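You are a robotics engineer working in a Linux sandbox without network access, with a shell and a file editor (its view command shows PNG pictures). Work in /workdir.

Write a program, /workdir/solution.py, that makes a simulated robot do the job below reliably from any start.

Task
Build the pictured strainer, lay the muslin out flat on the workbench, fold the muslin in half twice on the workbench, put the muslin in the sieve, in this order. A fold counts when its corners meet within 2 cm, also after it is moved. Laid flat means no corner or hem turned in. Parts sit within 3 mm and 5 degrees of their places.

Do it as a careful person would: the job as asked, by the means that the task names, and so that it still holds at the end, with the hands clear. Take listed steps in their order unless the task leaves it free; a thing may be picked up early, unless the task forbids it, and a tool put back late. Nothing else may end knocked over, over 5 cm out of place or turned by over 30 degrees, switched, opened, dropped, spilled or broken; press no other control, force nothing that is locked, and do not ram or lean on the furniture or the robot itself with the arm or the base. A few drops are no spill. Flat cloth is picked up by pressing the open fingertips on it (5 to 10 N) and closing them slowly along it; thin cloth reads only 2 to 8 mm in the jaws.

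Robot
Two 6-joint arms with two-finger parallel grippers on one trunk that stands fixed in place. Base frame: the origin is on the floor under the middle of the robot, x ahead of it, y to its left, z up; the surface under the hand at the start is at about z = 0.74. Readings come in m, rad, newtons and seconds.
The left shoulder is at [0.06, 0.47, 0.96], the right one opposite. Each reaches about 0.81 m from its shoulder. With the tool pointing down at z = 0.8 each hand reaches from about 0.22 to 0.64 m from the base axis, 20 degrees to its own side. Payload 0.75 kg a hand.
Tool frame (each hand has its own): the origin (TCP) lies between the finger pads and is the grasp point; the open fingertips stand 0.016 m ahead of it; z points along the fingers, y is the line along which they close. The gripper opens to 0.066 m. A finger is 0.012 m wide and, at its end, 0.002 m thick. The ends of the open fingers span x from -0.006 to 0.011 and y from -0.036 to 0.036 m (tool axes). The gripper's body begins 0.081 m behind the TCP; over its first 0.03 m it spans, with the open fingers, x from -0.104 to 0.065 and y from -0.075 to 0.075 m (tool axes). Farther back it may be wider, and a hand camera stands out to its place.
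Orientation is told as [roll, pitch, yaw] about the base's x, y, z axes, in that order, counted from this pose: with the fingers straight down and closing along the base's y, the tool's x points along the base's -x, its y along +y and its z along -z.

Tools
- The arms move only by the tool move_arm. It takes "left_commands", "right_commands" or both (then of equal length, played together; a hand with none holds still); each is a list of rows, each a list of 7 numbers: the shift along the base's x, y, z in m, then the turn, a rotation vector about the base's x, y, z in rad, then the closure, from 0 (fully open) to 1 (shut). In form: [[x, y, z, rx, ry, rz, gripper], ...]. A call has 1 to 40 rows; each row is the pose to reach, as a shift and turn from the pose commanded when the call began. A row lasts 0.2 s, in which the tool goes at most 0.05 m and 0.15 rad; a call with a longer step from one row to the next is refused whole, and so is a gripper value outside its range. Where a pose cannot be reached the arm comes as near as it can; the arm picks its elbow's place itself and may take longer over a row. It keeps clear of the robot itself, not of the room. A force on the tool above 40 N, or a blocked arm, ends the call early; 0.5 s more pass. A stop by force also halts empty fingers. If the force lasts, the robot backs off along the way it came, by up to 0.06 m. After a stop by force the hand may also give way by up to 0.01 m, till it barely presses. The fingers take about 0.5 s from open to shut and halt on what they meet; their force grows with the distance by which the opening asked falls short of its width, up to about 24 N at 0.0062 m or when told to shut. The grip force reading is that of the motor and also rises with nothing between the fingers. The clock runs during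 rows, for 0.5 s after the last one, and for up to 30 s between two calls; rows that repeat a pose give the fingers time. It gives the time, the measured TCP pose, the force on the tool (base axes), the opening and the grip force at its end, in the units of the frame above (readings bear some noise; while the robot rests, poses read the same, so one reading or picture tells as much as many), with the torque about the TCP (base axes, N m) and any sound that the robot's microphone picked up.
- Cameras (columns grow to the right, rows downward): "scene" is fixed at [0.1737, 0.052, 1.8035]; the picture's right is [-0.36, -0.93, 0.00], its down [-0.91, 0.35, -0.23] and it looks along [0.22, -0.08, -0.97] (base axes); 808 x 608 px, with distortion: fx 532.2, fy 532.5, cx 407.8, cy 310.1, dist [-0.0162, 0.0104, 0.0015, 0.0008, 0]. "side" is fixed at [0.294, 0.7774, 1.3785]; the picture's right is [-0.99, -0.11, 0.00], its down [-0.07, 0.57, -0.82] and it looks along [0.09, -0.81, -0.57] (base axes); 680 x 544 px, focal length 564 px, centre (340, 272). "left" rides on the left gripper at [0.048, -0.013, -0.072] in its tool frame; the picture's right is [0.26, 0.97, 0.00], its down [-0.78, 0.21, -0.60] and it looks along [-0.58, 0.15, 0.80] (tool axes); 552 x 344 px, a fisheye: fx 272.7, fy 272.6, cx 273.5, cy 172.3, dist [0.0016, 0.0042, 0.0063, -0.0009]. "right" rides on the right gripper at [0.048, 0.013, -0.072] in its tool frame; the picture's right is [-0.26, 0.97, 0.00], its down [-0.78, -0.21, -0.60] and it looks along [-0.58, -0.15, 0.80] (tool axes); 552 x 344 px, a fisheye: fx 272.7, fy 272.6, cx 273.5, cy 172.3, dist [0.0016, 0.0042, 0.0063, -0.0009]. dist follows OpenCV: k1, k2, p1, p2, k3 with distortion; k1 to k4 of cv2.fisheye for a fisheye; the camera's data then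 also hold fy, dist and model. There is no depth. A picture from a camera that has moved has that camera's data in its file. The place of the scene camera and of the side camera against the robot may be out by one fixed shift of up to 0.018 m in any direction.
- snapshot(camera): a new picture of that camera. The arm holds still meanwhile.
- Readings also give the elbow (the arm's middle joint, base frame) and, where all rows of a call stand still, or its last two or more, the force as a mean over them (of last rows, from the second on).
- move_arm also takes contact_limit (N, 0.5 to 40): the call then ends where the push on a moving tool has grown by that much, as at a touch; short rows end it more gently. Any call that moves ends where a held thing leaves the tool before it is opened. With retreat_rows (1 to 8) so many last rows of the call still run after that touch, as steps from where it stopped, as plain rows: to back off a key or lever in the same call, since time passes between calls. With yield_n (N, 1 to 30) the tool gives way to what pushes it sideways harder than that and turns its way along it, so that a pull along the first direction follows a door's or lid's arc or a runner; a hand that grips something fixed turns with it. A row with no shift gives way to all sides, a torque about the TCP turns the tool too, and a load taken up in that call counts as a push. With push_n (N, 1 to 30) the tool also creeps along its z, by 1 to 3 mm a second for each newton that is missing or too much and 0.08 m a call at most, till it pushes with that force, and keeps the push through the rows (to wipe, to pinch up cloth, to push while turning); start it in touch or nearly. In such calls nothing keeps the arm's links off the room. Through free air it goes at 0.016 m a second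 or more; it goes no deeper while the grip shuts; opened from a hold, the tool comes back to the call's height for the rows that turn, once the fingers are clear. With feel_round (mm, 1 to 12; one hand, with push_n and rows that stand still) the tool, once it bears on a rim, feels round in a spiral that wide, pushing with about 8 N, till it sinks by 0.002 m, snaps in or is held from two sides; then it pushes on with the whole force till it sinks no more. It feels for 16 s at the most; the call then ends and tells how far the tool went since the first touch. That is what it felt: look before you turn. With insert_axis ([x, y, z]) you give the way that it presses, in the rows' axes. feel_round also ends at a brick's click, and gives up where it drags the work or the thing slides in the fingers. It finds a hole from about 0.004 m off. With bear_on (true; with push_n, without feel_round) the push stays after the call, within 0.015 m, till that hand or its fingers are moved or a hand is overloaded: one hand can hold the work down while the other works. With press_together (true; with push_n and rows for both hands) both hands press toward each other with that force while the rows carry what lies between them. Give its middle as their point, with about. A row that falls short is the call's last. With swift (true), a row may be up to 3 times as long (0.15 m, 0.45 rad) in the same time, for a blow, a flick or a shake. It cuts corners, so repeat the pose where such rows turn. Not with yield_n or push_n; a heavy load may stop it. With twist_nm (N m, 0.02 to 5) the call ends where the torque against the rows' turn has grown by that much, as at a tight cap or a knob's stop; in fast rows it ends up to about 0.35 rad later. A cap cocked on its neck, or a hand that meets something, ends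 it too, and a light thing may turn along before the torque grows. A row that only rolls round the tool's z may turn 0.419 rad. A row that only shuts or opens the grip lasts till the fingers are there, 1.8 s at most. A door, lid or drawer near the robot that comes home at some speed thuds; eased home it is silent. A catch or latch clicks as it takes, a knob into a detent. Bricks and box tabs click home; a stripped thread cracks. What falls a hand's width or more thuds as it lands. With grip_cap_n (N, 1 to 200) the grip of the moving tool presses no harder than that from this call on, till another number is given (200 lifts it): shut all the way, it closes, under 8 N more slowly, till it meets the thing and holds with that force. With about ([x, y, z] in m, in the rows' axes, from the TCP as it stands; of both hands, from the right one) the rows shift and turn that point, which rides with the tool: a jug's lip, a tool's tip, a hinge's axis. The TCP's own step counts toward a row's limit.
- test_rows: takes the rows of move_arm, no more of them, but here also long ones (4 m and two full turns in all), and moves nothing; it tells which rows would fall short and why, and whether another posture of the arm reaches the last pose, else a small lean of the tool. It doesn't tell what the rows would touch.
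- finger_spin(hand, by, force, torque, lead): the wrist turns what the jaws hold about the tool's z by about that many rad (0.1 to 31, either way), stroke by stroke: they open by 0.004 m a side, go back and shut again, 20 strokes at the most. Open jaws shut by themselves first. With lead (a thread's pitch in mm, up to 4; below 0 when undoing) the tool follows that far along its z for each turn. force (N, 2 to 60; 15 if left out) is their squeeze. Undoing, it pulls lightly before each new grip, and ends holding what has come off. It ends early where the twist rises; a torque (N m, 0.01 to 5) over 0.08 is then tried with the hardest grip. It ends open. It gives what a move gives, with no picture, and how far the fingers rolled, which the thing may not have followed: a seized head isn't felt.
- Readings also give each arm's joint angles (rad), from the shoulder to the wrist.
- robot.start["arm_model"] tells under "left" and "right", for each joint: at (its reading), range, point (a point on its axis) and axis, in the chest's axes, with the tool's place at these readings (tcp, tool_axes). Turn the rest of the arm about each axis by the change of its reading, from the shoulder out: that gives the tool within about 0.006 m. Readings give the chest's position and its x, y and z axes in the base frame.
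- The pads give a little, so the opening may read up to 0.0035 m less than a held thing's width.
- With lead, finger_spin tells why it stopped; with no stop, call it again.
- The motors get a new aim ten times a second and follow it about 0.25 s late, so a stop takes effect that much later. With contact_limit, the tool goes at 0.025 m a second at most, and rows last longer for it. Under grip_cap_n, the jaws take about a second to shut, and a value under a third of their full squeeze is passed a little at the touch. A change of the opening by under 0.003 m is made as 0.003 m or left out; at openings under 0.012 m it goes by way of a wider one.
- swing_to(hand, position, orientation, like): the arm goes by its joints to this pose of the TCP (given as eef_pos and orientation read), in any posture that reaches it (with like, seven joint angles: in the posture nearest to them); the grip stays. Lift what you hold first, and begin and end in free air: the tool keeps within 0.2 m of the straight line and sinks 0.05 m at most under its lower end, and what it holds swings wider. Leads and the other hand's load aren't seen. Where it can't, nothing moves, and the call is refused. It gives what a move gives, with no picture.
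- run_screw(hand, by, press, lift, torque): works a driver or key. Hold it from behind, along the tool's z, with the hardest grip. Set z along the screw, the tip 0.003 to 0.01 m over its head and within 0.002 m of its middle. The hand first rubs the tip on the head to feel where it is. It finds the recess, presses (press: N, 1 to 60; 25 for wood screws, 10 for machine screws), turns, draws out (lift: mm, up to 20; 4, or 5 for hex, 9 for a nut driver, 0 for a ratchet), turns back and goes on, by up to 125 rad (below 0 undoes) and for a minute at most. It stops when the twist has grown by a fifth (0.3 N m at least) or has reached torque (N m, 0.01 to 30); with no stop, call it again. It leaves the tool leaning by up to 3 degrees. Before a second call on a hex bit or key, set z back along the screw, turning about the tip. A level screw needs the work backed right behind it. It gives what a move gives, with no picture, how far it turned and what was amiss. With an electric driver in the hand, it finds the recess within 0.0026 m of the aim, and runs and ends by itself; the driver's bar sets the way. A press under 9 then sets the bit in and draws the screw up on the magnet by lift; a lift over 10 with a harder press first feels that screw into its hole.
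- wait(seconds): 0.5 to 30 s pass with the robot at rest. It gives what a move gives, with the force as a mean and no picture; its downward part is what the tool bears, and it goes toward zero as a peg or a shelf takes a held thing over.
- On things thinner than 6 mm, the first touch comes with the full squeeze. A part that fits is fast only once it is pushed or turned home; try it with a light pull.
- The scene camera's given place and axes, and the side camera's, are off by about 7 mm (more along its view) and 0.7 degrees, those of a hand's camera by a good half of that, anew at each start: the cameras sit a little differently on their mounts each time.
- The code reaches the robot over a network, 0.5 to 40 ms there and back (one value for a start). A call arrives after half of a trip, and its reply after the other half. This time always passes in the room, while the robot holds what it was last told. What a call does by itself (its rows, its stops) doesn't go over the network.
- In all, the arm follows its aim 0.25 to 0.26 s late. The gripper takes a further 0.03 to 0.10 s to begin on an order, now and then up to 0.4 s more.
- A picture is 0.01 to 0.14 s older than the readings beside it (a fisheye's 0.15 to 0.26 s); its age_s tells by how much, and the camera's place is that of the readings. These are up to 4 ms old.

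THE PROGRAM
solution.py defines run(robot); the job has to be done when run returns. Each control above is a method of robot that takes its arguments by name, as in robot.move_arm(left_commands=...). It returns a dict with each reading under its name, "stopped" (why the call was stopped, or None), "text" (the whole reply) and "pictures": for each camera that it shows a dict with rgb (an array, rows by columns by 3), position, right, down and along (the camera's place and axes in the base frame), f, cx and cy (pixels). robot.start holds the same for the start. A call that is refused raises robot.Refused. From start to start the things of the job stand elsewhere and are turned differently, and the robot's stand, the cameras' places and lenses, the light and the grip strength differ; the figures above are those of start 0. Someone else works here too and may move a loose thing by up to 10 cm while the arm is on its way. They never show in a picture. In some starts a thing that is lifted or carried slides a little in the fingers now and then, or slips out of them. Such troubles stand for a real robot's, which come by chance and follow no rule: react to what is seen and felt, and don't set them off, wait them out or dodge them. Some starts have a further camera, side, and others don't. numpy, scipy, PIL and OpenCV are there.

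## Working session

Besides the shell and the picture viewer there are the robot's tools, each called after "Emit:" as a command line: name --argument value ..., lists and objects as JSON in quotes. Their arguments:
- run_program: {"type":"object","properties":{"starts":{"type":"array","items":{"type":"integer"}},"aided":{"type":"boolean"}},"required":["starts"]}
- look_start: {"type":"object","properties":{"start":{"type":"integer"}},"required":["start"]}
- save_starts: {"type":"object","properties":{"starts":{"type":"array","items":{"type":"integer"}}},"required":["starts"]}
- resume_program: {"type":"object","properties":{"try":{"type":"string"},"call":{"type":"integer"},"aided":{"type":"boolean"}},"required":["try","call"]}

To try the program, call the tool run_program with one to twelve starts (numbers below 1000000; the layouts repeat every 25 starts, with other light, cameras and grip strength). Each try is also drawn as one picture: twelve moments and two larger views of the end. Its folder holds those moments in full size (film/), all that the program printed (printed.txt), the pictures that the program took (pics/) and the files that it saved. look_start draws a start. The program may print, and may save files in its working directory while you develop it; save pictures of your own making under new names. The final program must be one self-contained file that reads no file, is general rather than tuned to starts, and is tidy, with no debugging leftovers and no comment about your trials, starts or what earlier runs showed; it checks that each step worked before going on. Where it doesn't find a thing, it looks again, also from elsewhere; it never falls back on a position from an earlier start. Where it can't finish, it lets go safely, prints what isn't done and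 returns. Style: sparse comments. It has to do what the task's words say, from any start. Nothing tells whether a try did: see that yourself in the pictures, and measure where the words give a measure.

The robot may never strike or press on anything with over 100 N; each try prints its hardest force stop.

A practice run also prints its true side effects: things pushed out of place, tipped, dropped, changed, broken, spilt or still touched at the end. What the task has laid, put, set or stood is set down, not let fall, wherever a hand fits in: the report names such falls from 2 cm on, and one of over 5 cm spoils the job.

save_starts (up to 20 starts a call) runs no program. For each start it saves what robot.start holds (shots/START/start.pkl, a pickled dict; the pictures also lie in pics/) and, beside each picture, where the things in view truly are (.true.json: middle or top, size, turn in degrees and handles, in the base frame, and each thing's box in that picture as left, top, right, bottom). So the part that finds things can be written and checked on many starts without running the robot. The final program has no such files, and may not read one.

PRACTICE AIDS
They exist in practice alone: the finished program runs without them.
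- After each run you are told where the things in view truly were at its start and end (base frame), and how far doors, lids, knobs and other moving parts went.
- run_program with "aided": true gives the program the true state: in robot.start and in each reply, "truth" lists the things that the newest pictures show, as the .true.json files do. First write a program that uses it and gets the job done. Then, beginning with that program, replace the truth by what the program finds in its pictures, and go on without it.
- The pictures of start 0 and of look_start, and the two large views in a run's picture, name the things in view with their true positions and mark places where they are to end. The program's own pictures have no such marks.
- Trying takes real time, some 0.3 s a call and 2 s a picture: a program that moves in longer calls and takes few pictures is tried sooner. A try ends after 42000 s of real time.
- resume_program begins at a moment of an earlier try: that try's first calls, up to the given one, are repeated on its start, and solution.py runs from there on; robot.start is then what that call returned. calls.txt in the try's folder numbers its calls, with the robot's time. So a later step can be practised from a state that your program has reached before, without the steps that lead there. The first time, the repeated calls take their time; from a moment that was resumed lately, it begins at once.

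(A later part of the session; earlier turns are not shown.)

```bash
cd /workdir && cat src/arm.py
```

```text
HAND = 0.2
UPPER, FORE, KINK = np.hypot(0.06, 0.3), 0.3, np.arctan2(0.06, 0.3)
LOW = np.array([-2.9, -1.7, 0.45, -2.9, -1.7, -2.9])
HIGH = np.array([2.9, 1.19, 2.95, 2.9, 2.1, 2.9])
STICTION = np.array([3.0, 18.0, 7.0, 1.0, 4.0, 3.5]) * 1e-3
STIFFNESS = np.array([60.0, 150.0, 330.0, 30.0, 60.0, 30.0])
PAD = np.array([0.0025, 0.0, 0.0])


def spin(axis, a):
    c, s = np.cos(a), np.sin(a)
    return np.array([[c, 0, s], [0, 1, 0], [-s, 0, c]] if axis == 1 else [[c, -s, 0], [s, c, 0], [0, 0, 1]])


def between(A, B, t):
    return frame(rot(t * rotvec(B[:3, :3] @ A[:3, :3].T)) @ A[:3, :3], A[:3, 3] + t * (B[:3, 3] - A[:3, 3]))


def apart(A, B):
    return norm(B[:3, 3] - A[:3, 3]), norm(rotvec(B[:3, :3] @ A[:3, :3].T))


def shifted(T, d):
    return frame(T[:3, :3], T[:3, 3] + d)


class Arm:
    """One arm's kinematics and state. Poses are those of the pads' middle, with the joints' errors taken out."""

    def __init__(self, name, start):
        self.name, self.side = name, 1 if name == 'left' else -1
        self.shoulder = np.array(start['arm_model'][name]['point'][1]) + start['chest position']
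        self.errors = np.zeros(6)
        self.read(start)
        self.aim, self.synced = self.told, False
        self.bias, self.stiction, self.drag = np.array([0, 0.005, 0.002, 0, 0.001, 0]), STICTION.copy(), np.zeros(6)
        self.grip = float(np.clip(1 - self.width / GAPE, 0, 1))
        self.mount = self.nominal = inv(self.pose) @ View(start['pictures'][name]).pose

    def read(self, reply):
        n, s = self.name, -self.side
        self.told = told = frame(Rotation.from_euler('xyz', reply[n + '_orientation']).as_matrix() @ DOWN, reply[n + '_eef_pos'])
        joints = np.array(reply[n + '_joint angles'])[[0, 1, 3, 4, 5, 6]] * [s, 1, 1, s, 1, s]
        self.q = self.ik(shifted(told, told[:3, :3] @ PAD), joints)
        if np.abs(self.q - joints).max() > 0.02:
            self.q = joints
        self.force = np.array(reply[n + '_force'])
        self.width = reply[n + '_width']

    def chain(self, q):
        """Shoulder, elbow and wrist points, and the tool's pose."""
        R = spin(2, q[0]) @ spin(1, q[1])
        elbow = self.shoulder + R @ [0.06, 0.0, 0.3]
        R = R @ spin(1, q[2])
        wrist = elbow + FORE * R[:, 2]
        R = R @ spin(2, q[3]) @ spin(1, q[4]) @ spin(2, q[5])
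        return np.array([self.shoulder, elbow, wrist]), frame(R, wrist + R @ (PAD + [0, 0, HAND]))

    def fk(self, q):
        return self.chain(q)[1]

    def ik(self, T, near=None):
        near = np.zeros(6) if near is None else near
        w = apply(T, -PAD - [0, 0, HAND]) - self.shoulder
        bend = np.arccos(np.clip((w @ w - UPPER ** 2 - FORE ** 2) / (2 * UPPER * FORE), -1, 1))
        lift = np.arctan2(np.hypot(w[0], w[1]), w[2]) - np.arctan2(FORE * np.sin(bend), UPPER + FORE * np.cos(bend))
        M = (spin(2, heading(w)) @ spin(1, lift + bend)).T @ T[:3, :3]
        pitch, roll = np.arccos(np.clip(M[2, 2], -1, 1)), np.arctan2(M[1, 2], M[0, 2])
        if abs(wrap(roll - near[3])) > np.pi / 2:
            pitch, roll = -pitch, roll + np.pi
        roll = near[3] + wrap(roll - near[3])
        twist = heading(((spin(2, roll) @ spin(1, pitch)).T @ M)[:, 0])
        return np.array([heading(w), lift - KINK, bend + KINK, roll, pitch, near[5] + wrap(twist - near[5])])

    def reaches(self, T, margin=0.0):
        q = self.ik(T) - self.errors
        return bool(np.all(q > LOW + margin) and np.all(q < HIGH - margin) and (q[4] > 0.3 or abs(q[3]) < 0.3))

    @property
    def pose(self):
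        return self.fk(self.q + self.errors)

    @property
    def p(self):
        return self.pose[:3, 3]

    @property
    def tip(self):
        return apply(self.pose, [0, 0, TIP])

    def sag(self, q):
        """How far the command must lead the joints against gravity."""
        joints, T = self.chain(q)
        out = np.hypot(*(np.vstack([joints, T[:3, 3]]) - self.shoulder)[:, :2].T)
        hand = 0.65 * out[2] + 0.35 * out[3]
        return -np.array([0, 0.032 * out[1] + 0.013 * out[2] + 0.04 * hand, 0.006 * out[2] + 0.018 * hand - 0.024 * out[1], 0, 0, 0])

    def strain(self, q, force):
        """How far the command must lead the joints for the hand to push with a force."""
        torque = np.array([(self.fk(q + d) - self.fk(q))[:3, 3] @ force for d in np.eye(6) * 1e-6]) / 1e-6
        return torque / STIFFNESS

    def commands(self, poses, forces=None):
        """What to command so that the hand passes through these poses; also the joints' last goals and directions."""
        q, drag, out = self.q, np.zeros(6), []
        lead = self.ik(shifted(self.aim, self.aim[:3, :3] @ PAD), q) - q - self.sag(q) - self.bias
        lead = np.clip(lead, -self.stiction, self.stiction)
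        for k, T in enumerate(poses):
            goal = self.ik(T, q + self.errors) - self.errors
            moving = np.abs(goal - q) > 0.001
            drag, q = np.where(moving, np.sign(goal - q), drag), np.where(moving, goal, q)
            c = q + self.sag(q) + self.bias + np.where(drag == 0, lead, self.stiction * drag)
            C = self.fk(c if forces is None else c + self.strain(q, forces[k]))
            out.append(shifted(C, -C[:3, :3] @ PAD))
        return out, q, drag

    def learn(self, start, goal, drag):
        """Updates the friction model from where the joints came to rest in free air."""
        miss = np.clip(goal - self.q, -0.6 * STICTION - 0.002, 0.6 * STICTION + 0.002) * (drag != 0)
        turned = (drag * self.drag < 0) * np.where(np.abs(goal - start) < 0.06, 0.45, 0.25)
        self.stiction = np.clip(self.stiction + turned * drag * miss, 0.4 * STICTION, 1.7 * STICTION)
        self.bias = np.clip(self.bias + (0.85 - turned) * miss, -0.01 - STICTION, 0.01 + STICTION)

    def bearing(self, p):
        return heading(np.asarray(p)[:2] - self.shoulder[:2])

    def hold(self, tip, yaw=None, lean=0.0, most=1.3):
        """Pose with the fingertips at a point and the closing line level, leaning out no more than the reach needs."""
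        yaw = self.bearing(tip) if yaw is None else yaw
        out = 1.0 if abs(wrap(yaw - self.bearing(tip))) <= np.pi / 2 else -1.0
        for a in np.arange(lean, max(most, lean) + 0.001, 0.03):
            R = spin(2, yaw) @ spin(1, -out * a) @ DOWN
            T = frame(R, tip - TIP * R[:, 2])
            if self.reaches(T):
                break
        return T

    def body(self, q):
        """Balls that cover the arm and hand: middles and radii."""
        joints, T = self.chain(q)
        t = np.linspace(0, 1, 7)[:, None]
        hand = [[0, 0, 0], [0, 0, -0.05], [0, 0, -0.1], [0, 0, -0.15], [-0.08, 0, -0.1], [0.05, 0, -0.085],
                [0, 0.055, -0.1], [0, -0.055, -0.1]]
        balls = np.vstack([joints[0] + t * (joints[1] - joints[0]), joints[1] + t * (joints[2] - joints[1]), apply(T, hand)])
        return balls, np.array([0.06] * 7 + [0.045] * 7 + [0.02, 0.04, 0.055, 0.05, 0.04, 0.025, 0.03, 0.03])

    def hides(self, eye, points, q=None):
        """Which points the arm hides from an eye."""
        balls, radii = self.body(self.q + self.errors if q is None else q)
        ray = np.asarray(points) - eye
        t = np.clip((balls - eye) @ ray.T / np.sum(ray * ray, -1), 0, 1)
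        return np.any(norm(eye + t[..., None] * ray - balls[:, None]) < radii[:, None], 0)


class Rig:
    """Moves the arms and takes pictures."""

    def __init__(self, robot):
        self.robot = robot
        self.left, self.right = self.arms = Arm('left', robot.start), Arm('right', robot.start)
        self.scene_pose = None

    def other(self, arm):
        return self.left if arm is self.right else self.right

    def take(self, reply):
        for arm in self.arms:
            arm.read(reply)
        return reply

    def play(self, plans, grips=None, forces=None, touch=False, **options):
        """Plays one pose a row for each arm in plans; grips and forces give its closures and pushes by row."""
        grips, forces = grips or {}, forces or {}
        aims = {arm: arm.commands(poses, forces.get(arm)) for arm, poses in plans.items()}
        ways = {arm: [arm.aim, *aims[arm][0]] for arm in plans}
        starts = {arm: arm.q for arm in plans}
        rows = {arm: [] for arm in plans}
        for i in range(len(next(iter(plans.values())))):
            steps = [apart(*way[i:i + 2]) for way in ways.values()]
            n = int(np.ceil(max(max(d / 0.049, w / 0.147, 1e-3) for d, w in steps) / (3 if options.get('swift') else 1)))
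            for arm, way in ways.items():
                grip = grips[arm][i] if arm in grips else arm.grip
                rows[arm] += [(between(way[i], way[i + 1], j / n), grip) for j in range(1, n + 1)]
        reply = self.send(rows, options)
        for arm, (_, goal, drag) in aims.items():
            if not (touch or arm in forces or reply['stopped']):
                arm.learn(starts[arm], goal, drag)
            arm.drag = np.where(drag == 0, arm.drag, drag)
        return reply

    def send(self, rows, options):
        for k in range(0, len(next(iter(rows.values()))), 40):
            part = {arm.name + '_commands': [[*map(float, (T - arm.aim)[:3, 3]), *map(float, rotvec(T[:3, :3] @ arm.aim[:3, :3].T)),
                                              float(grip)] for T, grip in way[k:k + 40]] for arm, way in rows.items()}
            reply = self.take(self.robot.move_arm(**part, **options))
            for arm, way in rows.items():
                arm.aim, arm.grip = way[k:k + 40][-1]
                if reply['stopped']:
                    arm.aim, arm.synced = arm.told, False
            if reply['stopped']:
                break
        return reply

    def swing(self, arm, T):
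        """Goes to a pose by an absolute command, so that the commanded pose is known again."""
        aim = arm.commands([T])[0][0]
        q = arm.ik(T) * [-arm.side, 1, 1, -arm.side, 1, -arm.side]
        angles = Rotation.from_matrix(aim[:3, :3] @ DOWN).as_euler('xyz')
        self.take(self.robot.swing_to(hand=arm.name, position=aim[:3, 3].tolist(), orientation=angles.tolist(),
                                      like=np.insert(q, 2, 0.0).tolist()))
        arm.aim, arm.synced = aim, True

    def press(self, goals, newtons, rows=3):
        """Pushes straight down with hands that bear on something at about these poses."""
        forces = -UP * np.linspace(0, newtons, rows + 1)[1:, None]
        return self.play({arm: [T] * rows for arm, T in goals.items()}, forces={arm: forces for arm in goals})

    def move(self, paths, step=0.04, grip=None, rest=0, **options):
        """Leads each arm in paths through its poses; the arms pass them together and ease into the last."""
        paths = {arm: [arm.pose, *poses] for arm, poses in paths.items()}
        count = len(next(iter(paths.values())))
        spans = [max(max(d / step, w / 0.125, 1e-6) for d, w in (apart(*p[i:i + 2]) for p in paths.values()))
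                 for i in range(count - 1)]
        marks = np.r_[0, np.cumsum(spans)]
        ease = [e for e in (0.5, 0.12) if e < 0.7 * marks[-1] and e * step > 0.002]
        top = marks[-1] - (ease[0] if ease else 0)
        times = [*np.linspace(0, top, int(np.ceil(top)) + 1)[1:], *(marks[-1] - np.array([*ease[1:], 0] if ease else []))]
        times += [marks[-1]] * rest
        index = np.clip(np.searchsorted(marks, times) - 1, 0, count - 2)
        plans = {arm: [between(p[i], p[i + 1], (t - marks[i]) / spans[i]) for i, t in zip(index, times)]
                 for arm, p in paths.items()}
        return self.play(plans, None if grip is None else {arm: [grip] * len(times) for arm in plans}, **options)

    def go(self, arm, *poses, **options):
        return self.move({arm: poses}, **options)

    def settle(self, goals, within=0.001, tries=3):
        """Corrects what is left between the hands and their goals."""
        for _ in range(tries):
            off = {arm: [T] for arm, T in goals.items() if apart(arm.pose, T)[0] > within or apart(arm.pose, T)[1] > 12 * within}
            if not off:
                break
            self.move(off)

    def jaws(self, widths, rows=1, **options):
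        """Opens or shuts hands to these widths, evenly over so many rows."""
        ramps = {arm: np.linspace(arm.grip, np.clip(1 - w / GAPE, 0, 1), rows + 1)[1:] for arm, w in widths.items()}
        return self.send({arm: [(arm.aim, g) for g in ramp] for arm, ramp in ramps.items()}, options)

    def wait(self, seconds):
        return self.take(self.robot.wait(seconds=seconds))

    def look(self, arm=None):
        """A picture from a hand's camera or the scene camera, with the camera's calibrated pose."""
        name = arm.name if arm else 'scene'
        view = View(self.robot.snapshot(camera=name)['pictures'][name])
        if arm:
            view.pose = arm.pose @ arm.mount
        elif self.scene_pose is not None:
            view.pose = self.scene_pose
        return view
```

```bash
cd /workdir && cat src/parts.py src/calib.py src/job.py
```

```text
BOARD = BENCH + 0.008
SOCKET, SOCKET_TOP = 0.0884, 0.0293
SOCKET_FLOOR = 0.006
LEG, LEG_BODY, LEG_RADIUS = 0.125, 0.105, 0.01
SIEVE, SIEVE_TALL, SIEVE_WALL, MESH = 0.1065, 0.048, 0.009, 0.024
ROOM = Plan([0.16, -0.8], [0.84, 0.8], 0.004)


def level(x, z=0.0):
    return frame(rotz(x[2]), [x[0], x[1], z])


def flat(T):
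    return np.array([T[0, 3], T[1, 3], heading(T[:, 0])])


def stand_outline():
    hole, ring = circle([SOCKET, SOCKET, SOCKET_TOP], 0.0105, RISE), circle([SOCKET, SOCKET, SOCKET_TOP], 0.0168, RISE)
    ring.out *= -1
    rings = [o.moved(quarter(k)) for k in range(4) for o in (hole, ring)]
    return Outline.join(rings + [square(0.1061, 0.0046, RISE, 0.035, 16), square(0.0702, 0.0463, RIDGE, 0.022, 16)])


def board_outline():
    u, w, z = 0.156, 0.2365, 0.0102
    rack = [[-0.1465, 0.058, z], [-0.1465, -0.178, z], [-0.1065, -0.178, z], [-0.1065, 0.058, z]]
    return Outline.join([line([-u, -w, 0], [-u, w, 0], [-1, 0, 0], STEP, 30), line([-u, -w, 0], [u, -w, 0], [0, -1, 0], STEP, 24),
                         line([u, -w, 0], [u, 0, 0], [1, 0, 0], STEP, 16), line([-u, w, 0], [0.07 - u, w, 0], [0, 1, 0], STEP, 12),
                         line(rack[0], rack[1], [-1, 0, 0], RISE, 20), line(rack[1], rack[2], [0, -1, 0], RISE, 5),
                         line(rack[2], rack[3], [1, 0, 0], RISE, 20), line(rack[3], rack[0], [0, 1, 0], RISE, 5)])


def sieve_outline(eye):
    """Edges of a sieve that stands on the origin, as seen from an eye."""
    parts, inner = [], SIEVE - SIEVE_WALL
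    for k in range(4):
        out = apply(inv(quarter(k)), eye)[0]
        edges = [(SIEVE, SIEVE_TALL), (inner, SIEVE_TALL)] + [(SIEVE - 0.001, 0.0)] * int(out > SIEVE + 0.04)
        edges += [(inner, MESH)] * int(out < inner - 0.08)
        parts += [line([half, 0.005 - half, z], [half, half - 0.005, z], [1, 0, 0], STEP, 30).moved(quarter(k)) for half, z in edges]
    return Outline.join(parts)


def leg_outline(eye):
    """Edges of a leg that stands on the origin, as seen from an eye."""
    parts = []
    for radius, low, high, n in ((LEG_RADIUS, 0.014, 0.058, 22), (LEG_RADIUS, 0.072, LEG_BODY, 20), (0.005, 0.107, 0.116, 8)):
        for s in (-1, 1):
            out = at(toward(heading(eye) + s * np.arccos(min(radius / norm(eye[:2]), 1))), 0.0)
            parts.append(line(radius * out + low * UP, radius * out + high * UP, out, STEP, n))
    top = circle(LEG_BODY * UP, LEG_RADIUS, STEP, 36)
    return Outline.join(parts + [top[top.out[:, :2] @ unit(eye[:2]) > -0.6]])


def cover(view, points, mask=None):
    """Adds the hull of some points to a mask."""
    mask = np.zeros((view.h, view.w), np.uint8) if mask is None else mask
    hull = cv2.convexHull(np.clip(view.project(points), -3000, 3000).astype(np.int32))
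    cv2.fillConvexPoly(mask, hull, 1)
    cv2.polylines(mask, [hull], True, 1, 5)
    return mask


def leg_hull(T):
    return apply(T, np.vstack([circle(z * UP, LEG_RADIUS + 0.001, STEP, 12).points for z in (0, 0.06, LEG)]))


def settle_on(view, outline, T, sigma, grid, hidden=None, reaches=(4, 3, 2)):
    """Pose of an outline near T, and the share of its edges in view that agree. The search starts from a grid of nudges."""
    axes = [np.arange(-span, span + 1e-9, step) for span, step in grid]
    x = np.stack(np.meshgrid(*axes), -1).reshape(-1, 6)
    poses = np.tile(np.eye(4), (len(x), 1, 1))
    poses[:, :3, :3], poses[:, :3, 3] = rot(x[:, 3:]), x[:, :3]
    base = inv(view.pose) @ T
    best = x[np.argmax(sweep(view, base @ poses, outline[::2], hidden))]
    x, _, found = refine([(view, outline, hidden, lambda x: base @ nudge(x))], best, sigma, reaches)
    px, _, visible = trace(view, base @ nudge(x), outline)
    if hidden is not None:
        visible &= sample(hidden, px[None])[0] == 0
    return T @ nudge(x), len(found[0][0]) / max(visible.sum(), 0.25 * len(outline))


STAND_EDGES, BOARD_EDGES = stand_outline(), board_outline()


def tints(view):
    """Redness, blueness and brightness of each pixel, counted from those of the green bench."""
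    if not hasattr(view, 'tint'):
        log = np.log(cv2.GaussianBlur(view.rgb.astype(np.float32), (0, 0), 0.8) + 8)
        t = np.dstack([log[..., 0] - log[..., 1], log[..., 2] - log[..., 1], log[..., 1]])
        green = (t[..., 0] + t[..., 1] < -0.17) & (t[..., 0] < -0.05) & (t[..., 1] < 0.05) & (t[..., 2] > 4.0)
        view.tint = t - (np.median(t[green], 0) if green.sum() > 500 else np.float32([-0.2, -0.14, 5.0]))
    return view.tint


def ramp(value, low, high):
    return np.clip((value - low) / (high - low), 0, 1)


def disc_mean(image, inner, outer):
    n = int(outer / ROOM.step) + 1
    r = np.hypot(*np.mgrid[-n:n + 1, -n:n + 1]) * ROOM.step
    kernel = ((r >= inner) & (r <= outer)).astype(np.float32)
    return cv2.filter2D(image.astype(np.float32), -1, kernel / kernel.sum(), borderType=cv2.BORDER_CONSTANT)


def peak(score):
    return ROOM.world(np.unravel_index(np.argmax(score), score.shape)[::-1])


def locate(view, outline, guess, z, span, turn, hidden=None, step=0.003):
    """Level pose of an outline near a guess, and the share of its edges that were seen."""
    shifts, turns = np.arange(-span, span + 1e-6, step), np.arange(-turn, turn + 1e-6, step * 10)
    grid = np.stack(np.meshgrid(shifts, shifts, turns), -1).reshape(-1, 3) + guess
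    poses = np.tile(frame(np.eye(3), z * UP), (len(grid), 1, 1))
    poses[:, :3, :3], poses[:, :2, 3] = rot(grid[:, 2:] * UP), grid[:, :2]
    eye = inv(view.pose)
    best = grid[np.argmax(sweep(view, eye @ poses, outline[::3], hidden))]
    x, _, found = refine([(view, outline, hidden, lambda x: eye @ level(best + x, z))], np.zeros(3), [0.01, 0.01, 0.1], (3, 2, 2))
    return level(best + x, z), len(found[0][0]) / len(outline)


def upright(T):
    """The same square with its axes nearest to the robot's."""
    x = flat(T)
    return level([x[0], x[1], wrap(x[2], np.pi / 2)], T[2, 3])


def find_stand(view):
    a, b, _ = ROOM.draw(view, BOARD + 0.03, tints(view)).transpose(2, 0, 1)
    steel = ramp(a, 0.05, 0.1) * ramp(a, 0.3, 0.24) * ramp(b, -0.05, 0.02)
    wood = ramp(a, 0.24, 0.3) * ramp(b, -0.5, -0.35)
    guess = peak(disc_mean(steel, 0, 0.06) * disc_mean(wood, 0.085, 0.12))
    T, seen = locate(view, STAND_EDGES, [*guess, 0], BOARD, 0.021, np.pi / 4)
    return upright(T), seen


def find_sieve(view, z=BOARD):
    a, b, _ = ROOM.draw(view, z + 0.035, tints(view)).transpose(2, 0, 1)
    straw = ramp(a, 0.22, 0.3) * ramp(b, -0.22, -0.32) * ramp(b, -0.85, -0.7)
    guess = peak(disc_mean(straw, 0, 0.11) - 0.5 * disc_mean(straw, 0.14, 0.16))
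    T = level([*guess, 0], z)
    for span, turn in ((0.021, np.pi / 4), (0.012, 0.06)):
        T, seen = locate(view, sieve_outline(apply(inv(T), view.eye)), flat(T), z, span, turn, step=span / 7)
    return upright(T), seen


BOARD_FROM_STAND = level([-0.035, 0.1205, 0.0])
VANTAGES = [(-0.16, 0.30, 0.24, 0.0), (-0.10, 0.18, 0.31, -0.5), (-0.25, 0.16, 0.26, 0.3), (-0.27, -0.02, 0.33, -0.4),
            (-0.15, -0.06, 0.27, 0.3), (-0.07, 0.04, 0.36, -0.6), (-0.16, 0.09, 0.25, 0.7), (-0.23, 0.26, 0.36, 0.2)]


def finger_outline(width):
    parts = []
    for s in (-1, 1):
        y, z = s * width / 2, TIP - 0.003
        parts += [line([-0.0019, y, z], [0.0067, y, z], [0, 0, 1], RISE, 10),
                  line([-0.0033, y, z - 0.002], [-0.0094, y, z - 0.036], [-1, 0, 0], RISE, 24),
                  line([0.0082, y - s * 0.0016, z - 0.002], [0.0135, y + s * 0.0067, z - 0.025], [1, 0, 0], RISE, 20)]
    return Outline.join(parts)


def peer(arm, eye, target, turn=0.0):
    """Pose whose camera, at eye or as near to it as the arm gets, has the target just beyond the fingertips."""
    eye = np.array(eye, float)
    for _ in range(30):
        R = rotz(arm.bearing(eye) + turn) @ DOWN
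        gaze, want = R @ unit([-0.35, 0.1 * arm.side, 0.93]), unit(target - eye)
        R = rot(unit(np.cross(gaze, want)) * np.arccos(np.clip(gaze @ want, -1, 1))) @ R
        T = frame(R, eye - R @ arm.mount[:3, 3])
        if arm.reaches(T, 0.08):
            break
        eye[:2] -= 0.015 * toward(arm.bearing(eye))
    return T


def resect(view, outline, pose, span):
    """The camera's true pose from an outline whose pose is known, searching over turns of up to span."""
    hidden, first = fingers(view), inv(view.pose) @ pose
    tilts, rolls = np.arange(-span, span + 1e-6, 0.011), np.arange(-0.66 * span, 0.67 * span, 0.03)
    turns = np.tile(np.eye(4), (len(tilts) ** 2 * len(rolls), 1, 1))
    turns[:, :3, :3] = rot(np.stack(np.meshgrid(tilts, tilts, rolls), -1).reshape(-1, 3))
    first = turns[np.argmax(sweep(view, turns @ first, outline[::2], hidden))] @ first
    x, _, found = refine([(view, outline, hidden, lambda x: nudge(x) @ first)], np.zeros(6), [0.02] * 3 + [0.1] * 3, (6, 4, 3, 2, 2))
    return nudge(x) @ first


def see_fingers(views, arm):
    """Edges of the open fingers in some of the hand's pictures."""
    outline, first = finger_outline(arm.width), inv(arm.nominal)
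    r = np.arange(-0.011, 0.0111, 0.001)
    shifts = np.tile(np.eye(4), (len(r) ** 2 * len(r[::2]), 1, 1))
    shifts[:, :3, 3] = np.stack(np.meshgrid(r, r, r[::2]), -1).reshape(-1, 3)
    first = shifts[np.argmax(sum(sweep(view, shifts @ first, outline[::3]) for view in views))] @ first
    sights = [(view, outline, None, lambda x: nudge(x) @ first) for view in views]
    return list(zip(views, refine(sights, np.zeros(6), [0.003] * 3 + [0.006] * 3, (8, 5, 3, 2))[2]))


class Survey:
    """Fits the joints' errors and the cameras' mounts to what the cameras see of the stand, the board and the fingers."""

    SPREAD = np.r_[np.tile([0.012] * 3 + [0.04] * 3 + [0.003, 0.003, 0.005] + [0.006] * 3, 2),
                   [0.02, 0.02, 0.03] * 2, [0.012] * 3 + [0.013] * 3]

    def __init__(self, rig, scene, stand):
        self.rig, self.x, self.sights = rig, np.zeros(36), []
        board, _ = locate(scene, BOARD_EDGES, flat(stand @ BOARD_FROM_STAND), BOARD, 0, 0)
        self.first, self.nominal = (flat(stand), flat(board)), scene.pose
        for k, outline in enumerate((STAND_EDGES, BOARD_EDGES)):
            self.add(scene, inv(scene.pose) @ self.part(k, self.x), outline, lambda x, k=k: inv(self.scene(x)) @ self.part(k, x))

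    def part(self, k, x):
        return level(self.first[k] + x[24 + 3 * k:27 + 3 * k], BOARD)

    def scene(self, x):
        return self.nominal @ nudge(x[30:])

    def own(self, arm, x):
        return x[:12] if arm.side > 0 else x[12:24]

    def mount(self, arm, x):
        return arm.nominal @ nudge(self.own(arm, x)[6:])

    def add(self, view, T, outline, pose):
        found = match(view, T, outline, 1.5, fingers(view))
        good = np.abs(misfit(view, T, found)) < 1.0
        self.sights.append((view, tuple(a[good] for a in found), pose))

    def observe(self, arm, span):
        """Takes a picture with a hand's camera; gives it if the stand was recognised."""
        view, q = self.rig.look(arm), arm.q
        stand, board = self.part(0, self.x), self.part(1, self.x)
        T = resect(view, Outline.join([STAND_EDGES, BOARD_EDGES.moved(inv(stand) @ board)]), stand, span)
        found = match(view, T, STAND_EDGES, 1.5, fingers(view))
        if np.sum(np.abs(misfit(view, T, found)) < 0.7) < 0.33 * len(STAND_EDGES):
            return None
        for k, outline in enumerate((STAND_EDGES, BOARD_EDGES)):
            self.add(view, T @ inv(stand) @ self.part(k, self.x), outline,
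                     lambda x, k=k: inv(arm.fk(q + self.own(arm, x)[:6]) @ self.mount(arm, x)) @ self.part(k, x))
        return view

    def fit(self, rounds):
        def residual(x):
            return np.concatenate([misfit(view, pose(x), found) for view, found, pose in self.sights])

        weight = np.concatenate([found[3] for _, found, _ in self.sights]) / 12
        for scale in (50, 4)[:rounds]:
            self.x, _ = solve(residual, self.x, self.SPREAD, weight, scale, 2)
        for arm in self.rig.arms:
            arm.errors, arm.mount = self.own(arm, self.x)[:6], self.mount(arm, self.x)
        self.rig.scene_pose = self.scene(self.x)
        return np.median(np.abs(residual(self.x)))

    def calibrate(self, arm):
        views = []
        for u, w, h, turn in VANTAGES:
            stand = self.part(0, self.x)
            eye = apply(stand, [u, w * arm.side, h])
            self.rig.go(arm, peer(arm, eye, apply(stand, [0, 0, 0.02]), turn * arm.side), step=0.048)
            view = self.observe(arm, 0.14 if len(views) < 2 else 0.07)
            if view is not None:
                views.append(view)
                if len(views) < 3:
                    self.fit(1)
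        if len(views) < 5:
            return False
        for view, found in see_fingers(views[::2], arm):
            self.sights.append((view, found, lambda x: inv(self.mount(arm, x))))
        return self.fit(2) < 1.5


class Job:
    def __init__(self, robot):
        self.rig = Rig(robot)
        self.left, self.right = self.rig.arms
        self.stand = self.board = None

    def rest(self, arm):
        return frame(rotz(arm.side * 0.2) @ DOWN, [0.22, arm.side * 0.55, 1.1])

    def park(self, *arms):
        arms = [arm for arm in arms or self.rig.arms if apart(arm.pose, self.rest(arm))[0] > 0.03 or not arm.synced]
        paths = {arm: [shifted(arm.pose, max(1.0 - arm.p[2], 0) * UP), self.rest(arm)] for arm in arms if arm.synced or arm.p[2] < 0.97}
        if paths:
            self.rig.move(paths, step=0.048)
        for arm in arms:
            if not arm.synced:
                self.rig.swing(arm, self.rest(arm))

    def calibrate(self):
        for _ in range(3):
            self.park()
            self.rig.scene_pose = None
            scene = self.rig.look()
            stand, seen = find_stand(scene)
            if seen < 0.45:
                continue
            survey = Survey(self.rig, scene, stand)
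            for arm in self.rig.arms:
                good = survey.calibrate(arm)
                self.park(arm)
                if not good:
                    break
            else:
                self.stand, self.board = survey.part(0, survey.x), survey.part(1, survey.x)
                self.survey = survey
                return
        raise Failure('the drip stand was not found')
```

```bash
cd /workdir && cat src/build.py src/dev.py src/exp5.py mk.sh lg.sh devlib.py
```

```text
FIXED = (0, 1)
RACK = [(-0.126, w) for w in (-0.15, -0.09, -0.03, 0.03)]
SEAT = BOARD + SOCKET_FLOOR + LEG_BODY


def leaning(p, yaw, lean):
    return frame(spin(2, yaw) @ spin(1, -lean) @ DOWN, p)


def least_lean(arm, places, rise):
    """The least lean with which a hand gets to places, each a point and a yaw, and rises from them."""
    for lean in np.arange(0, 0.85, 0.03):
        if all(arm.reaches(leaning(p + z * UP, yaw, lean), 0.04) for (p, yaw), up in zip(places, rise) for z in (-0.005, up)):
            return lean
    return np.inf


def plumb(T, p):
    """T stood upright at p by the least turn."""
    axis = np.cross(T[:3, 2], UP)
    return frame(rot(unit(axis) * np.arcsin(min(norm(axis), 1))) @ T[:3, :3], p)


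class Builder:
    def __init__(self, job):
        self.job, self.rig = job, job.rig
        self.planted = []

    def socket(self, corner, stand=None):
        return apply(self.job.stand if stand is None else stand, [corner[0] * SOCKET, corner[1] * SOCKET, SOCKET_FLOOR])

    def see_leg(self, view, T, span):
        outline = leg_outline(apply(inv(T), view.eye))
        grid = [(span, 0.0015), (span, 0.0015), (0.002, 0.002), FIXED, FIXED, FIXED]
        return settle_on(view, outline, T, [0.01, 0.01, 0.0015, 0.006, 0.006, 1e-4], grid, fingers(view), (6, 4, 3, 2))

    def see_held_leg(self, view, arm, held):
        """The leg's pose in the hand, where it may have slid or pivoted about the closing line."""
        pivot = frame(held[:3, :3], np.zeros(3))
        outline = leg_outline(apply(inv(arm.pose @ held), view.eye)).moved(inv(pivot) @ held)
        grid = [(0.004, 0.001), (0.001, 0.001), (0.016, 0.001), FIXED, (0.15, 0.03), FIXED]
        T, seen = settle_on(view, outline, arm.pose @ pivot, [0.003, 0.001, 0.008, 0.008, 0.05, 1e-4], grid, fingers(view), (5, 3, 2))
        return inv(arm.pose) @ T @ inv(pivot) @ held, seen

    def see_stand(self, view, hidden, span=0.006):
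        for corner in self.planted:
            cover(view, leg_hull(frame(np.eye(3), self.socket(corner))), hidden)
        grid = [(span, 0.002), (span, 0.002), FIXED, FIXED, FIXED, (4 * span, 0.012)]
        return settle_on(view, STAND_EDGES, self.job.stand, [0.01, 0.01, 0.0015, 0.006, 0.006, 0.04], grid, hidden)

    def take_leg(self, arm, foot, lean):
        """Grips a standing leg and lifts it; gives its pose in the hand."""
        rig, yaw = self.rig, arm.bearing(foot)
        height = self.grip_height(lean)
        leg = frame(rotz(yaw), foot)
        rig.go(arm, shifted(leaning(foot + height * UP, yaw, lean), (LEG + 0.03 - height) * UP), step=0.048, grip=0.3)
        for span in (0.012, 0.004):
            leg, seen = self.see_leg(rig.look(arm), leg, span)
            print('  leg seen', round(seen, 2), (leg[:3, 3] - foot) * 1000)
            if seen < 0.45:
                return None
            grasp = leaning(apply(leg, height * UP), yaw, lean)
            if apart(arm.pose, grasp)[0] > 0.001:
                rig.go(arm, shifted(grasp, max(arm.p[2] - grasp[2, 3], 0) * UP), grasp, step=0.025)
        rig.jaws({arm: 0}, 3)
        if not 0.014 < arm.width < 0.022:
            rig.jaws({arm: 0.046})
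            return None
        held = inv(arm.pose) @ leg
        held[1, 3] = 0
        rig.go(arm, shifted(arm.pose, 0.025 * UP), step=0.012)
        return held

    def grip_height(self, lean):
        return 0.087 if lean < 0.3 else 0.05

    def plant_leg(self, arm, held, corner):
        rig, depth = self.rig, SOCKET_TOP - SOCKET_FLOOR
        turn = frame(rotz(arm.bearing(self.socket(corner)) - arm.bearing(arm.p)), np.zeros(3))
        leg = plumb(turn @ arm.pose @ held, self.socket(corner))
        clear = BOARD + 0.065 - (arm.pose @ held)[2, 3]
        rig.go(arm, shifted(arm.pose, clear * UP), shifted(leg, 0.06 * UP) @ inv(held), shifted(leg, (depth + 0.01) * UP) @ inv(held), step=0.04)
        for attempt in range(6):
            for _ in range(4):
                view = rig.look(arm)
                if arm.width < 0.014:
                    return False
                held, seen = self.see_held_leg(view, arm, held)
                stand, sure = self.see_stand(view, cover(view, leg_hull(arm.pose @ held), fingers(view)))
                leg = plumb(arm.pose @ held, self.socket(corner, stand))
                off = (arm.pose @ held)[:3, 3] - leg[:3, 3]
                print('  hover', round(seen, 2), round(sure, 2), 'off', off * 1000, 'held', held[:3, 3] * 1000, 'tilt', np.degrees((arm.pose @ held)[:2, 2]), dev_leg(self, view, corner))
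                if norm(off[:2]) < 0.0008 and depth < off[2] < depth + 0.006:
                    break
                rig.go(arm, shifted(leg, (depth + 0.003) * UP) @ inv(held), step=0.01)
            rig.go(arm, shifted(leg, (depth - 0.008) * UP) @ inv(held), step=0.004, touch=True)
            off = (arm.pose @ held)[:3, 3] - leg[:3, 3]
            print('  probe', off * 1000)
            if off[2] < depth - 0.004:
                break
            rig.go(arm, shifted(leg, (depth + 0.005) * UP) @ inv(held), step=0.01)
        else:
            return False
        leg[:2, 3] += off[:2] / 2
        rig.go(arm, leg @ inv(held), step=0.006, touch=True)
        print('  down', ((arm.pose @ held)[:3, 3] - leg[:3, 3]) * 1000)
        r = rig.press({arm: leg @ inv(held)}, 4)
        print('  pressed', ((arm.pose @ held)[:3, 3] - leg[:3, 3]) * 1000, arm.force, dev_leg(self, rig.look(arm), corner), r['text'][-80:] if 'click' in r['text'] else '')
        rig.press({arm: arm.pose}, 0, 2)
        rig.jaws({arm: 0.046}, 2)
        rig.go(arm, shifted(arm.pose, (BOARD + LEG + 0.05 - arm.p[2]) * UP))
        self.job.stand = level(flat(stand), BOARD)
        self.planted.append(corner)
        return True

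    def legs(self):
        rig, job = self.rig, self.job
        free = [apply(job.board, [*slot, 0]) for slot in RACK]
        for corner in ((1, -1), (1, 1), (-1, -1), (-1, 1)):
            options = []
            for arm in rig.arms:
                k = -1 if arm.side > 0 else 0
                places = [(p + 0.06 * UP, arm.bearing(p)) for p in (free[k], self.socket(corner))]
                options.append((least_lean(arm, places, (0.1, 0.08)) + 0.1 * (arm is rig.right), k, arm))
            lean, k, arm = min(options, key=lambda o: o[0])
            lean -= 0.1 * (arm is rig.right)
            print('corner', corner, arm.name, round(lean, 2), rig.clock)
            job.park(rig.other(arm))
            held = self.take_leg(arm, free.pop(k), lean)
            if held is None or not self.plant_leg(arm, held, corner):
                raise Failure('leg')

    def see_sieve(self, view, T, grid, sigma, hidden):
        return settle_on(view, SIEVE_EDGES, T, sigma, grid, hidden, (6, 4, 3, 2))

    def sieve_grips(self, sieve):
        """Ways to carry the sieve by a wall: cost, arm, its pose in the sieve, and the sieve's pose on the legs."""
        seat = shifted(self.job.stand, (SEAT - BOARD) * UP)
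        legs = np.array([self.socket(c)[:2] for c in self.planted])
        for arm in self.rig.arms:
            for wall in range(4):
                for yaw in (0, np.pi):
                    local = quarter(wall) @ frame(rotz(yaw), [0, SIEVE - SIEVE_WALL / 2, SIEVE_TALL - 0.003])
                    for k in range(4):
                        ends = [sieve @ local, seat @ quarter(k) @ local]
                        places = [(T[:3, 3], heading(T[:, 0])) for T in ends]
                        twist = [abs(wrap(a - arm.bearing(p))) for p, a in places]
                        if max(twist) < 1.4 and norm(legs - ends[0][:2, 3]).min() > 0.11:
                            lean = least_lean(arm, places, (0.15, 0.04))
                            if np.isfinite(lean):
                                cost = lean + 0.1 * sum(twist) + 0.3 * abs(wrap(places[0][1] - places[1][1]))
                                yield cost, arm, local @ leaning(np.zeros(3), 0, lean), k

    def sieve(self):
        rig, job = self.rig, self.job
        job.park()
        sieve, seen = find_sieve(rig.look())
        cost, arm, local, k = min(self.sieve_grips(sieve), key=lambda o: o[0])
        print('sieve', seen, arm.name, cost, local[:3, 3], k, rig.clock)
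        rig.go(arm, shifted(sieve @ local, 0.13 * UP), step=0.048, grip=0.45)
        level_sigma = [0.01, 0.01, 0.0015, 0.006, 0.006, 0.05]
        for span, height in ((0.01, 0.0), (0.002, 0.0)):
            view = rig.look(arm)
            new, seen = self.see_sieve(view, sieve, [(span, 0.001), (span, 0.001), FIXED, FIXED, FIXED, (3 * span, 0.006)], level_sigma, fingers(view))
            print('  seen', seen, (new - sieve)[:3, 3] * 1000, np.degrees(rotvec(new[:3, :3] @ sieve[:3, :3].T)))
            sieve = new
            if apart(arm.pose, sieve @ local)[0] > 0.001:
                rig.go(arm, shifted(sieve @ local, max(arm.p[2] - (sieve @ local)[2, 3], 0) * UP), sieve @ local, step=0.025)
        rig.jaws({arm: 0}, 3)
        print('  width', arm.width)
        local = inv(sieve) @ arm.pose
        rig.go(arm, shifted(arm.pose, 0.03 * UP), shifted(arm.pose, 0.16 * UP), step=0.02)
        print('  lifted', arm.width, arm.force)
        watcher = rig.other(arm)
        post = peer(watcher, apply(job.stand, [-0.26, 0.2 * watcher.side, 0.26]), apply(job.stand, [0, 0, 0.07]))
        seat = shifted(job.stand, (SEAT - BOARD) * UP) @ quarter(k)
        rig.move({arm: [shifted(seat, 0.05 * UP) @ local], watcher: [post]}, step=0.04)

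        def watch(span, held=True):
            view = rig.look(watcher)
            guess = arm.pose @ inv(local) if held else seat
            hidden = fingers(view)
            T, seen = self.see_sieve(view, guess, [(span, 0.002)] * 3 + [(3 * span, 0.015)] * 2 + [FIXED], [0.005] * 3 + [0.03] * 3, hidden)
            box = apply(T, np.vstack([square(SIEVE, z, STEP).points for z in (0, SIEVE_TALL)]))
            stand, sure = self.see_stand(view, cover(view, box, hidden), span)
            E = inv(stand @ frame(rotz(k * np.pi / 2), (SEAT - BOARD) * UP)) @ T
            print('  watch', view.number, round(seen, 2), round(sure, 2), 'off', E[:3, 3] * 1000, np.degrees(rotvec(E[:3, :3])), dev_sieve(self, view))
            return T, T @ inv(E), apply(E, [[a * SOCKET, b * SOCKET, 0] for a in (-1, 1) for b in (-1, 1)]) - [[a * SOCKET, b * SOCKET, 0] for a in (-1, 1) for b in (-1, 1)]

        for attempt in range(5):
            for i in range(4):
                T, seat, off = watch(0.01 if attempt + i == 0 else 0.004)
                local = inv(T) @ arm.pose
                if norm(off[:, :2]).max() < 0.002 and np.ptp(off[:, 2]) < 0.004 and off[:, 2].max() < 0.03:
                    break
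                rig.go(arm, shifted(seat, (0.032 if i == 0 and attempt == 0 else 0.025) * UP) @ local, step=0.01)
            rig.go(arm, shifted(seat, 0.005 * UP) @ local, step=0.005, touch=True)
            T, seat, off = watch(0.008)
            if off[:, 2].max() < 0.013:
                break
            rig.go(arm, shifted(seat, 0.03 * UP) @ local, step=0.01)
        local = inv(T) @ arm.pose
        rig.go(arm, shifted(seat, -0.002 * UP) @ local, step=0.005, touch=True)
        watch(0.004)
        rig.press({arm: arm.pose}, 0, 1)
        rig.jaws({arm: 0.036}, 2)
        rig.go(arm, shifted(arm.pose, 0.08 * UP))
        watch(0.006, False)
        job.park()
        print('  end', dev_sieve(self, rig.look()))
        side(rig)


import pickle, os
np.set_printoptions(linewidth=200, suppress=True, precision=4)
LOG=[]
KNOWN={}
def print(*a):
    with open('log.txt','a') as f: f.write(' '.join(str(x) for x in a)+'\n')
def note_truth(T):
    legs=[t for t in T if t['name']=='bamboo leg']
    if legs: KNOWN['legs']=legs
    KNOWN.update({t['name']:t for t in T[::-1]})
_look=Rig.look
def look(self,arm=None,tag=''):
    name=arm.name if arm else 'scene'
    r=self.robot.snapshot(camera=name);T=r.get('truth') or []
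    if not KNOWN: note_truth(self.robot.start.get('truth') or [])
    note_truth(T)
    view=View(r['pictures'][name])
    if arm: view.pose=arm.pose@arm.mount
    elif self.scene_pose is not None: view.pose=self.scene_pose
    import sys
    tag=tag or sys._getframe(1).f_code.co_name
    LOG.append(1);view.number=len(LOG);view.truth=T
    state={a.name:dict(pose=a.pose,q=a.q,errors=a.errors,mount=a.mount,width=a.width) for a in self.arms}
    pickle.dump((name,tag,dict(r['pictures'][name],pose=view.pose,state=state,calls=CALLS[0]),T),open('snap%03d.pkl'%len(LOG),'wb'))
    return view
Rig.look=look
def side(rig,tag=''):
    try: r=rig.robot.snapshot(camera='side')
    except rig.robot.Refused: return
    LOG.append(1);pickle.dump(('side',tag,r['pictures']['side'],r.get('truth') or []),open('snap%03d.pkl'%len(LOG),'wb'))
CALLS=[0]
_take=Rig.take
def take(self,reply):
    self.clock=reply['clock']
    if reply['stopped']: print('   STOP',round(reply['clock'],1),reply['stopped'])
    return _take(self,reply)
Rig.take=take
def save_state(job,name='state.pkl'):
    pickle.dump(dict(arms={a.name:(a.errors,a.mount,a.nominal) for a in job.rig.arms},scene=job.rig.scene_pose,stand=job.stand,board=job.board,known=KNOWN),open(name,'wb'))
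def load_state(job,name):
    d=pickle.load(open(name,'rb'))
    for a in job.rig.arms: a.errors,a.mount,a.nominal=d['arms'][a.name]
    job.rig.scene_pose,job.stand,job.board=d['scene'],d['stand'],d['board'];KNOWN.update(d['known'])
def true_stand():
    s=KNOWN['drip stand'];return level([*s['centre'][:2],np.radians(s['yaw']+90)],BOARD)
def dev_leg(b,view,corner):
    if 'legs' not in KNOWN: return ''
    S=true_stand();want=np.array([corner[0]*SOCKET,corner[1]*SOCKET,SOCKET_FLOOR+LEG/2])
    d,t=min(((apply(inv(S),t['centre'])-want,t['tilt']) for t in KNOWN['legs']),key=lambda x:norm(x[0]))
    return 'TRUE',(d*1000).round(1),t
def dev_sieve(b,view):
    t=[t for t in view.truth if t['name']=='sieve' and 'centre' in t]
    if not t: return ''
    t=t[0];S=true_stand()
    return 'TRUE',(apply(inv(S),t['centre'])*1000).round(1),t['tilt'],wrap(t['yaw']-KNOWN['drip stand']['yaw'],90),t['foot_top_z']


def run(robot):
    job=Job(robot);rig=job.rig
    job.calibrate()
    save_state(job)
    b=Builder(job)
    try:
        b.legs()
        b.sieve()
    except Failure as e: print('FAIL',e)
    save_state(job,'built.pkl')
    print('end',rig.clock)
#!/bin/bash
cd /workdir; cat src/base.py src/edges.py src/arm.py src/parts.py src/calib.py $(ls src/cloth.py 2>/dev/null) src/job.py $(ls src/build.py src/fold.py 2>/dev/null) "$@" > solution.py; python3 -m py_compile solution.py
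#!/bin/bash
python3 - "$@" <<'P'
import sys,re
for f in sys.argv[1:]:
    print('==',f)
    for l in open(f'/workdir/runs/{f}/log.txt'):
        l=re.sub(r'-?\d+\.\d+(e-?\d+)?',lambda m:('%.2f'%float(m[0]) if abs(float(m[0]))<1 else '%.1f'%float(m[0])).rstrip('0').rstrip('.').replace('-0.','-.').replace('0.','.',1 if abs(float(m[0]))<1 else 0),l)
        print(re.sub(r' +',' ',re.sub(r"array|np.float64|[(),']",'',l)).replace('[ ','[').replace(' ]',']').rstrip()[:200])
P
import sys,pickle,glob,json,cv2,numpy as np
from show import *
np.set_printoptions(linewidth=200,suppress=True,precision=4)
for _f in ('edges','arm','parts'): exec(open(f'/workdir/src/{_f}.py').read())
def truth0(s):
    return json.load(open(f'/workdir/shots/{s%25}/pics/000_scene.true.json'))['things']
def named(T): return {t['name']:t for t in T[::-1]}
def overlay(v,items,scale=2,box=None):
    im=cv2.resize(v.rgb[...,::-1],None,fx=scale,fy=scale,interpolation=cv2.INTER_CUBIC)
    for px,col in items:
        for p in px:
            if np.all(np.abs(p)<3000): cv2.circle(im,(int((p[0]+.5)*scale*8-4),int((p[1]+.5)*scale*8-4)),8,col,-1,cv2.LINE_AA,3)
    if box is not None:
        x0,y0,x1,y1=[int(b*scale) for b in box];im=im[max(y0,0):y1,max(x0,0):x1]
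    return im
def vw(run,k):
    cam,tag,pic,T=load(f'/workdir/runs/{run}/snap{k:03d}.pkl');v=View(pic);v.pose=pic.get('pose',v.pose);v.truth=T;v.state=pic.get('state');v.cam=cam;v.tag=tag
    return v
def gauge(st,T=None):
    s=named(T or []).get('drip stand',st['known']['drip stand']) if T is not None else st['known']['drip stand']
    return st['stand']@inv(level([*s['centre'][:2],np.radians(s['yaw']+90)],BOARD))
```

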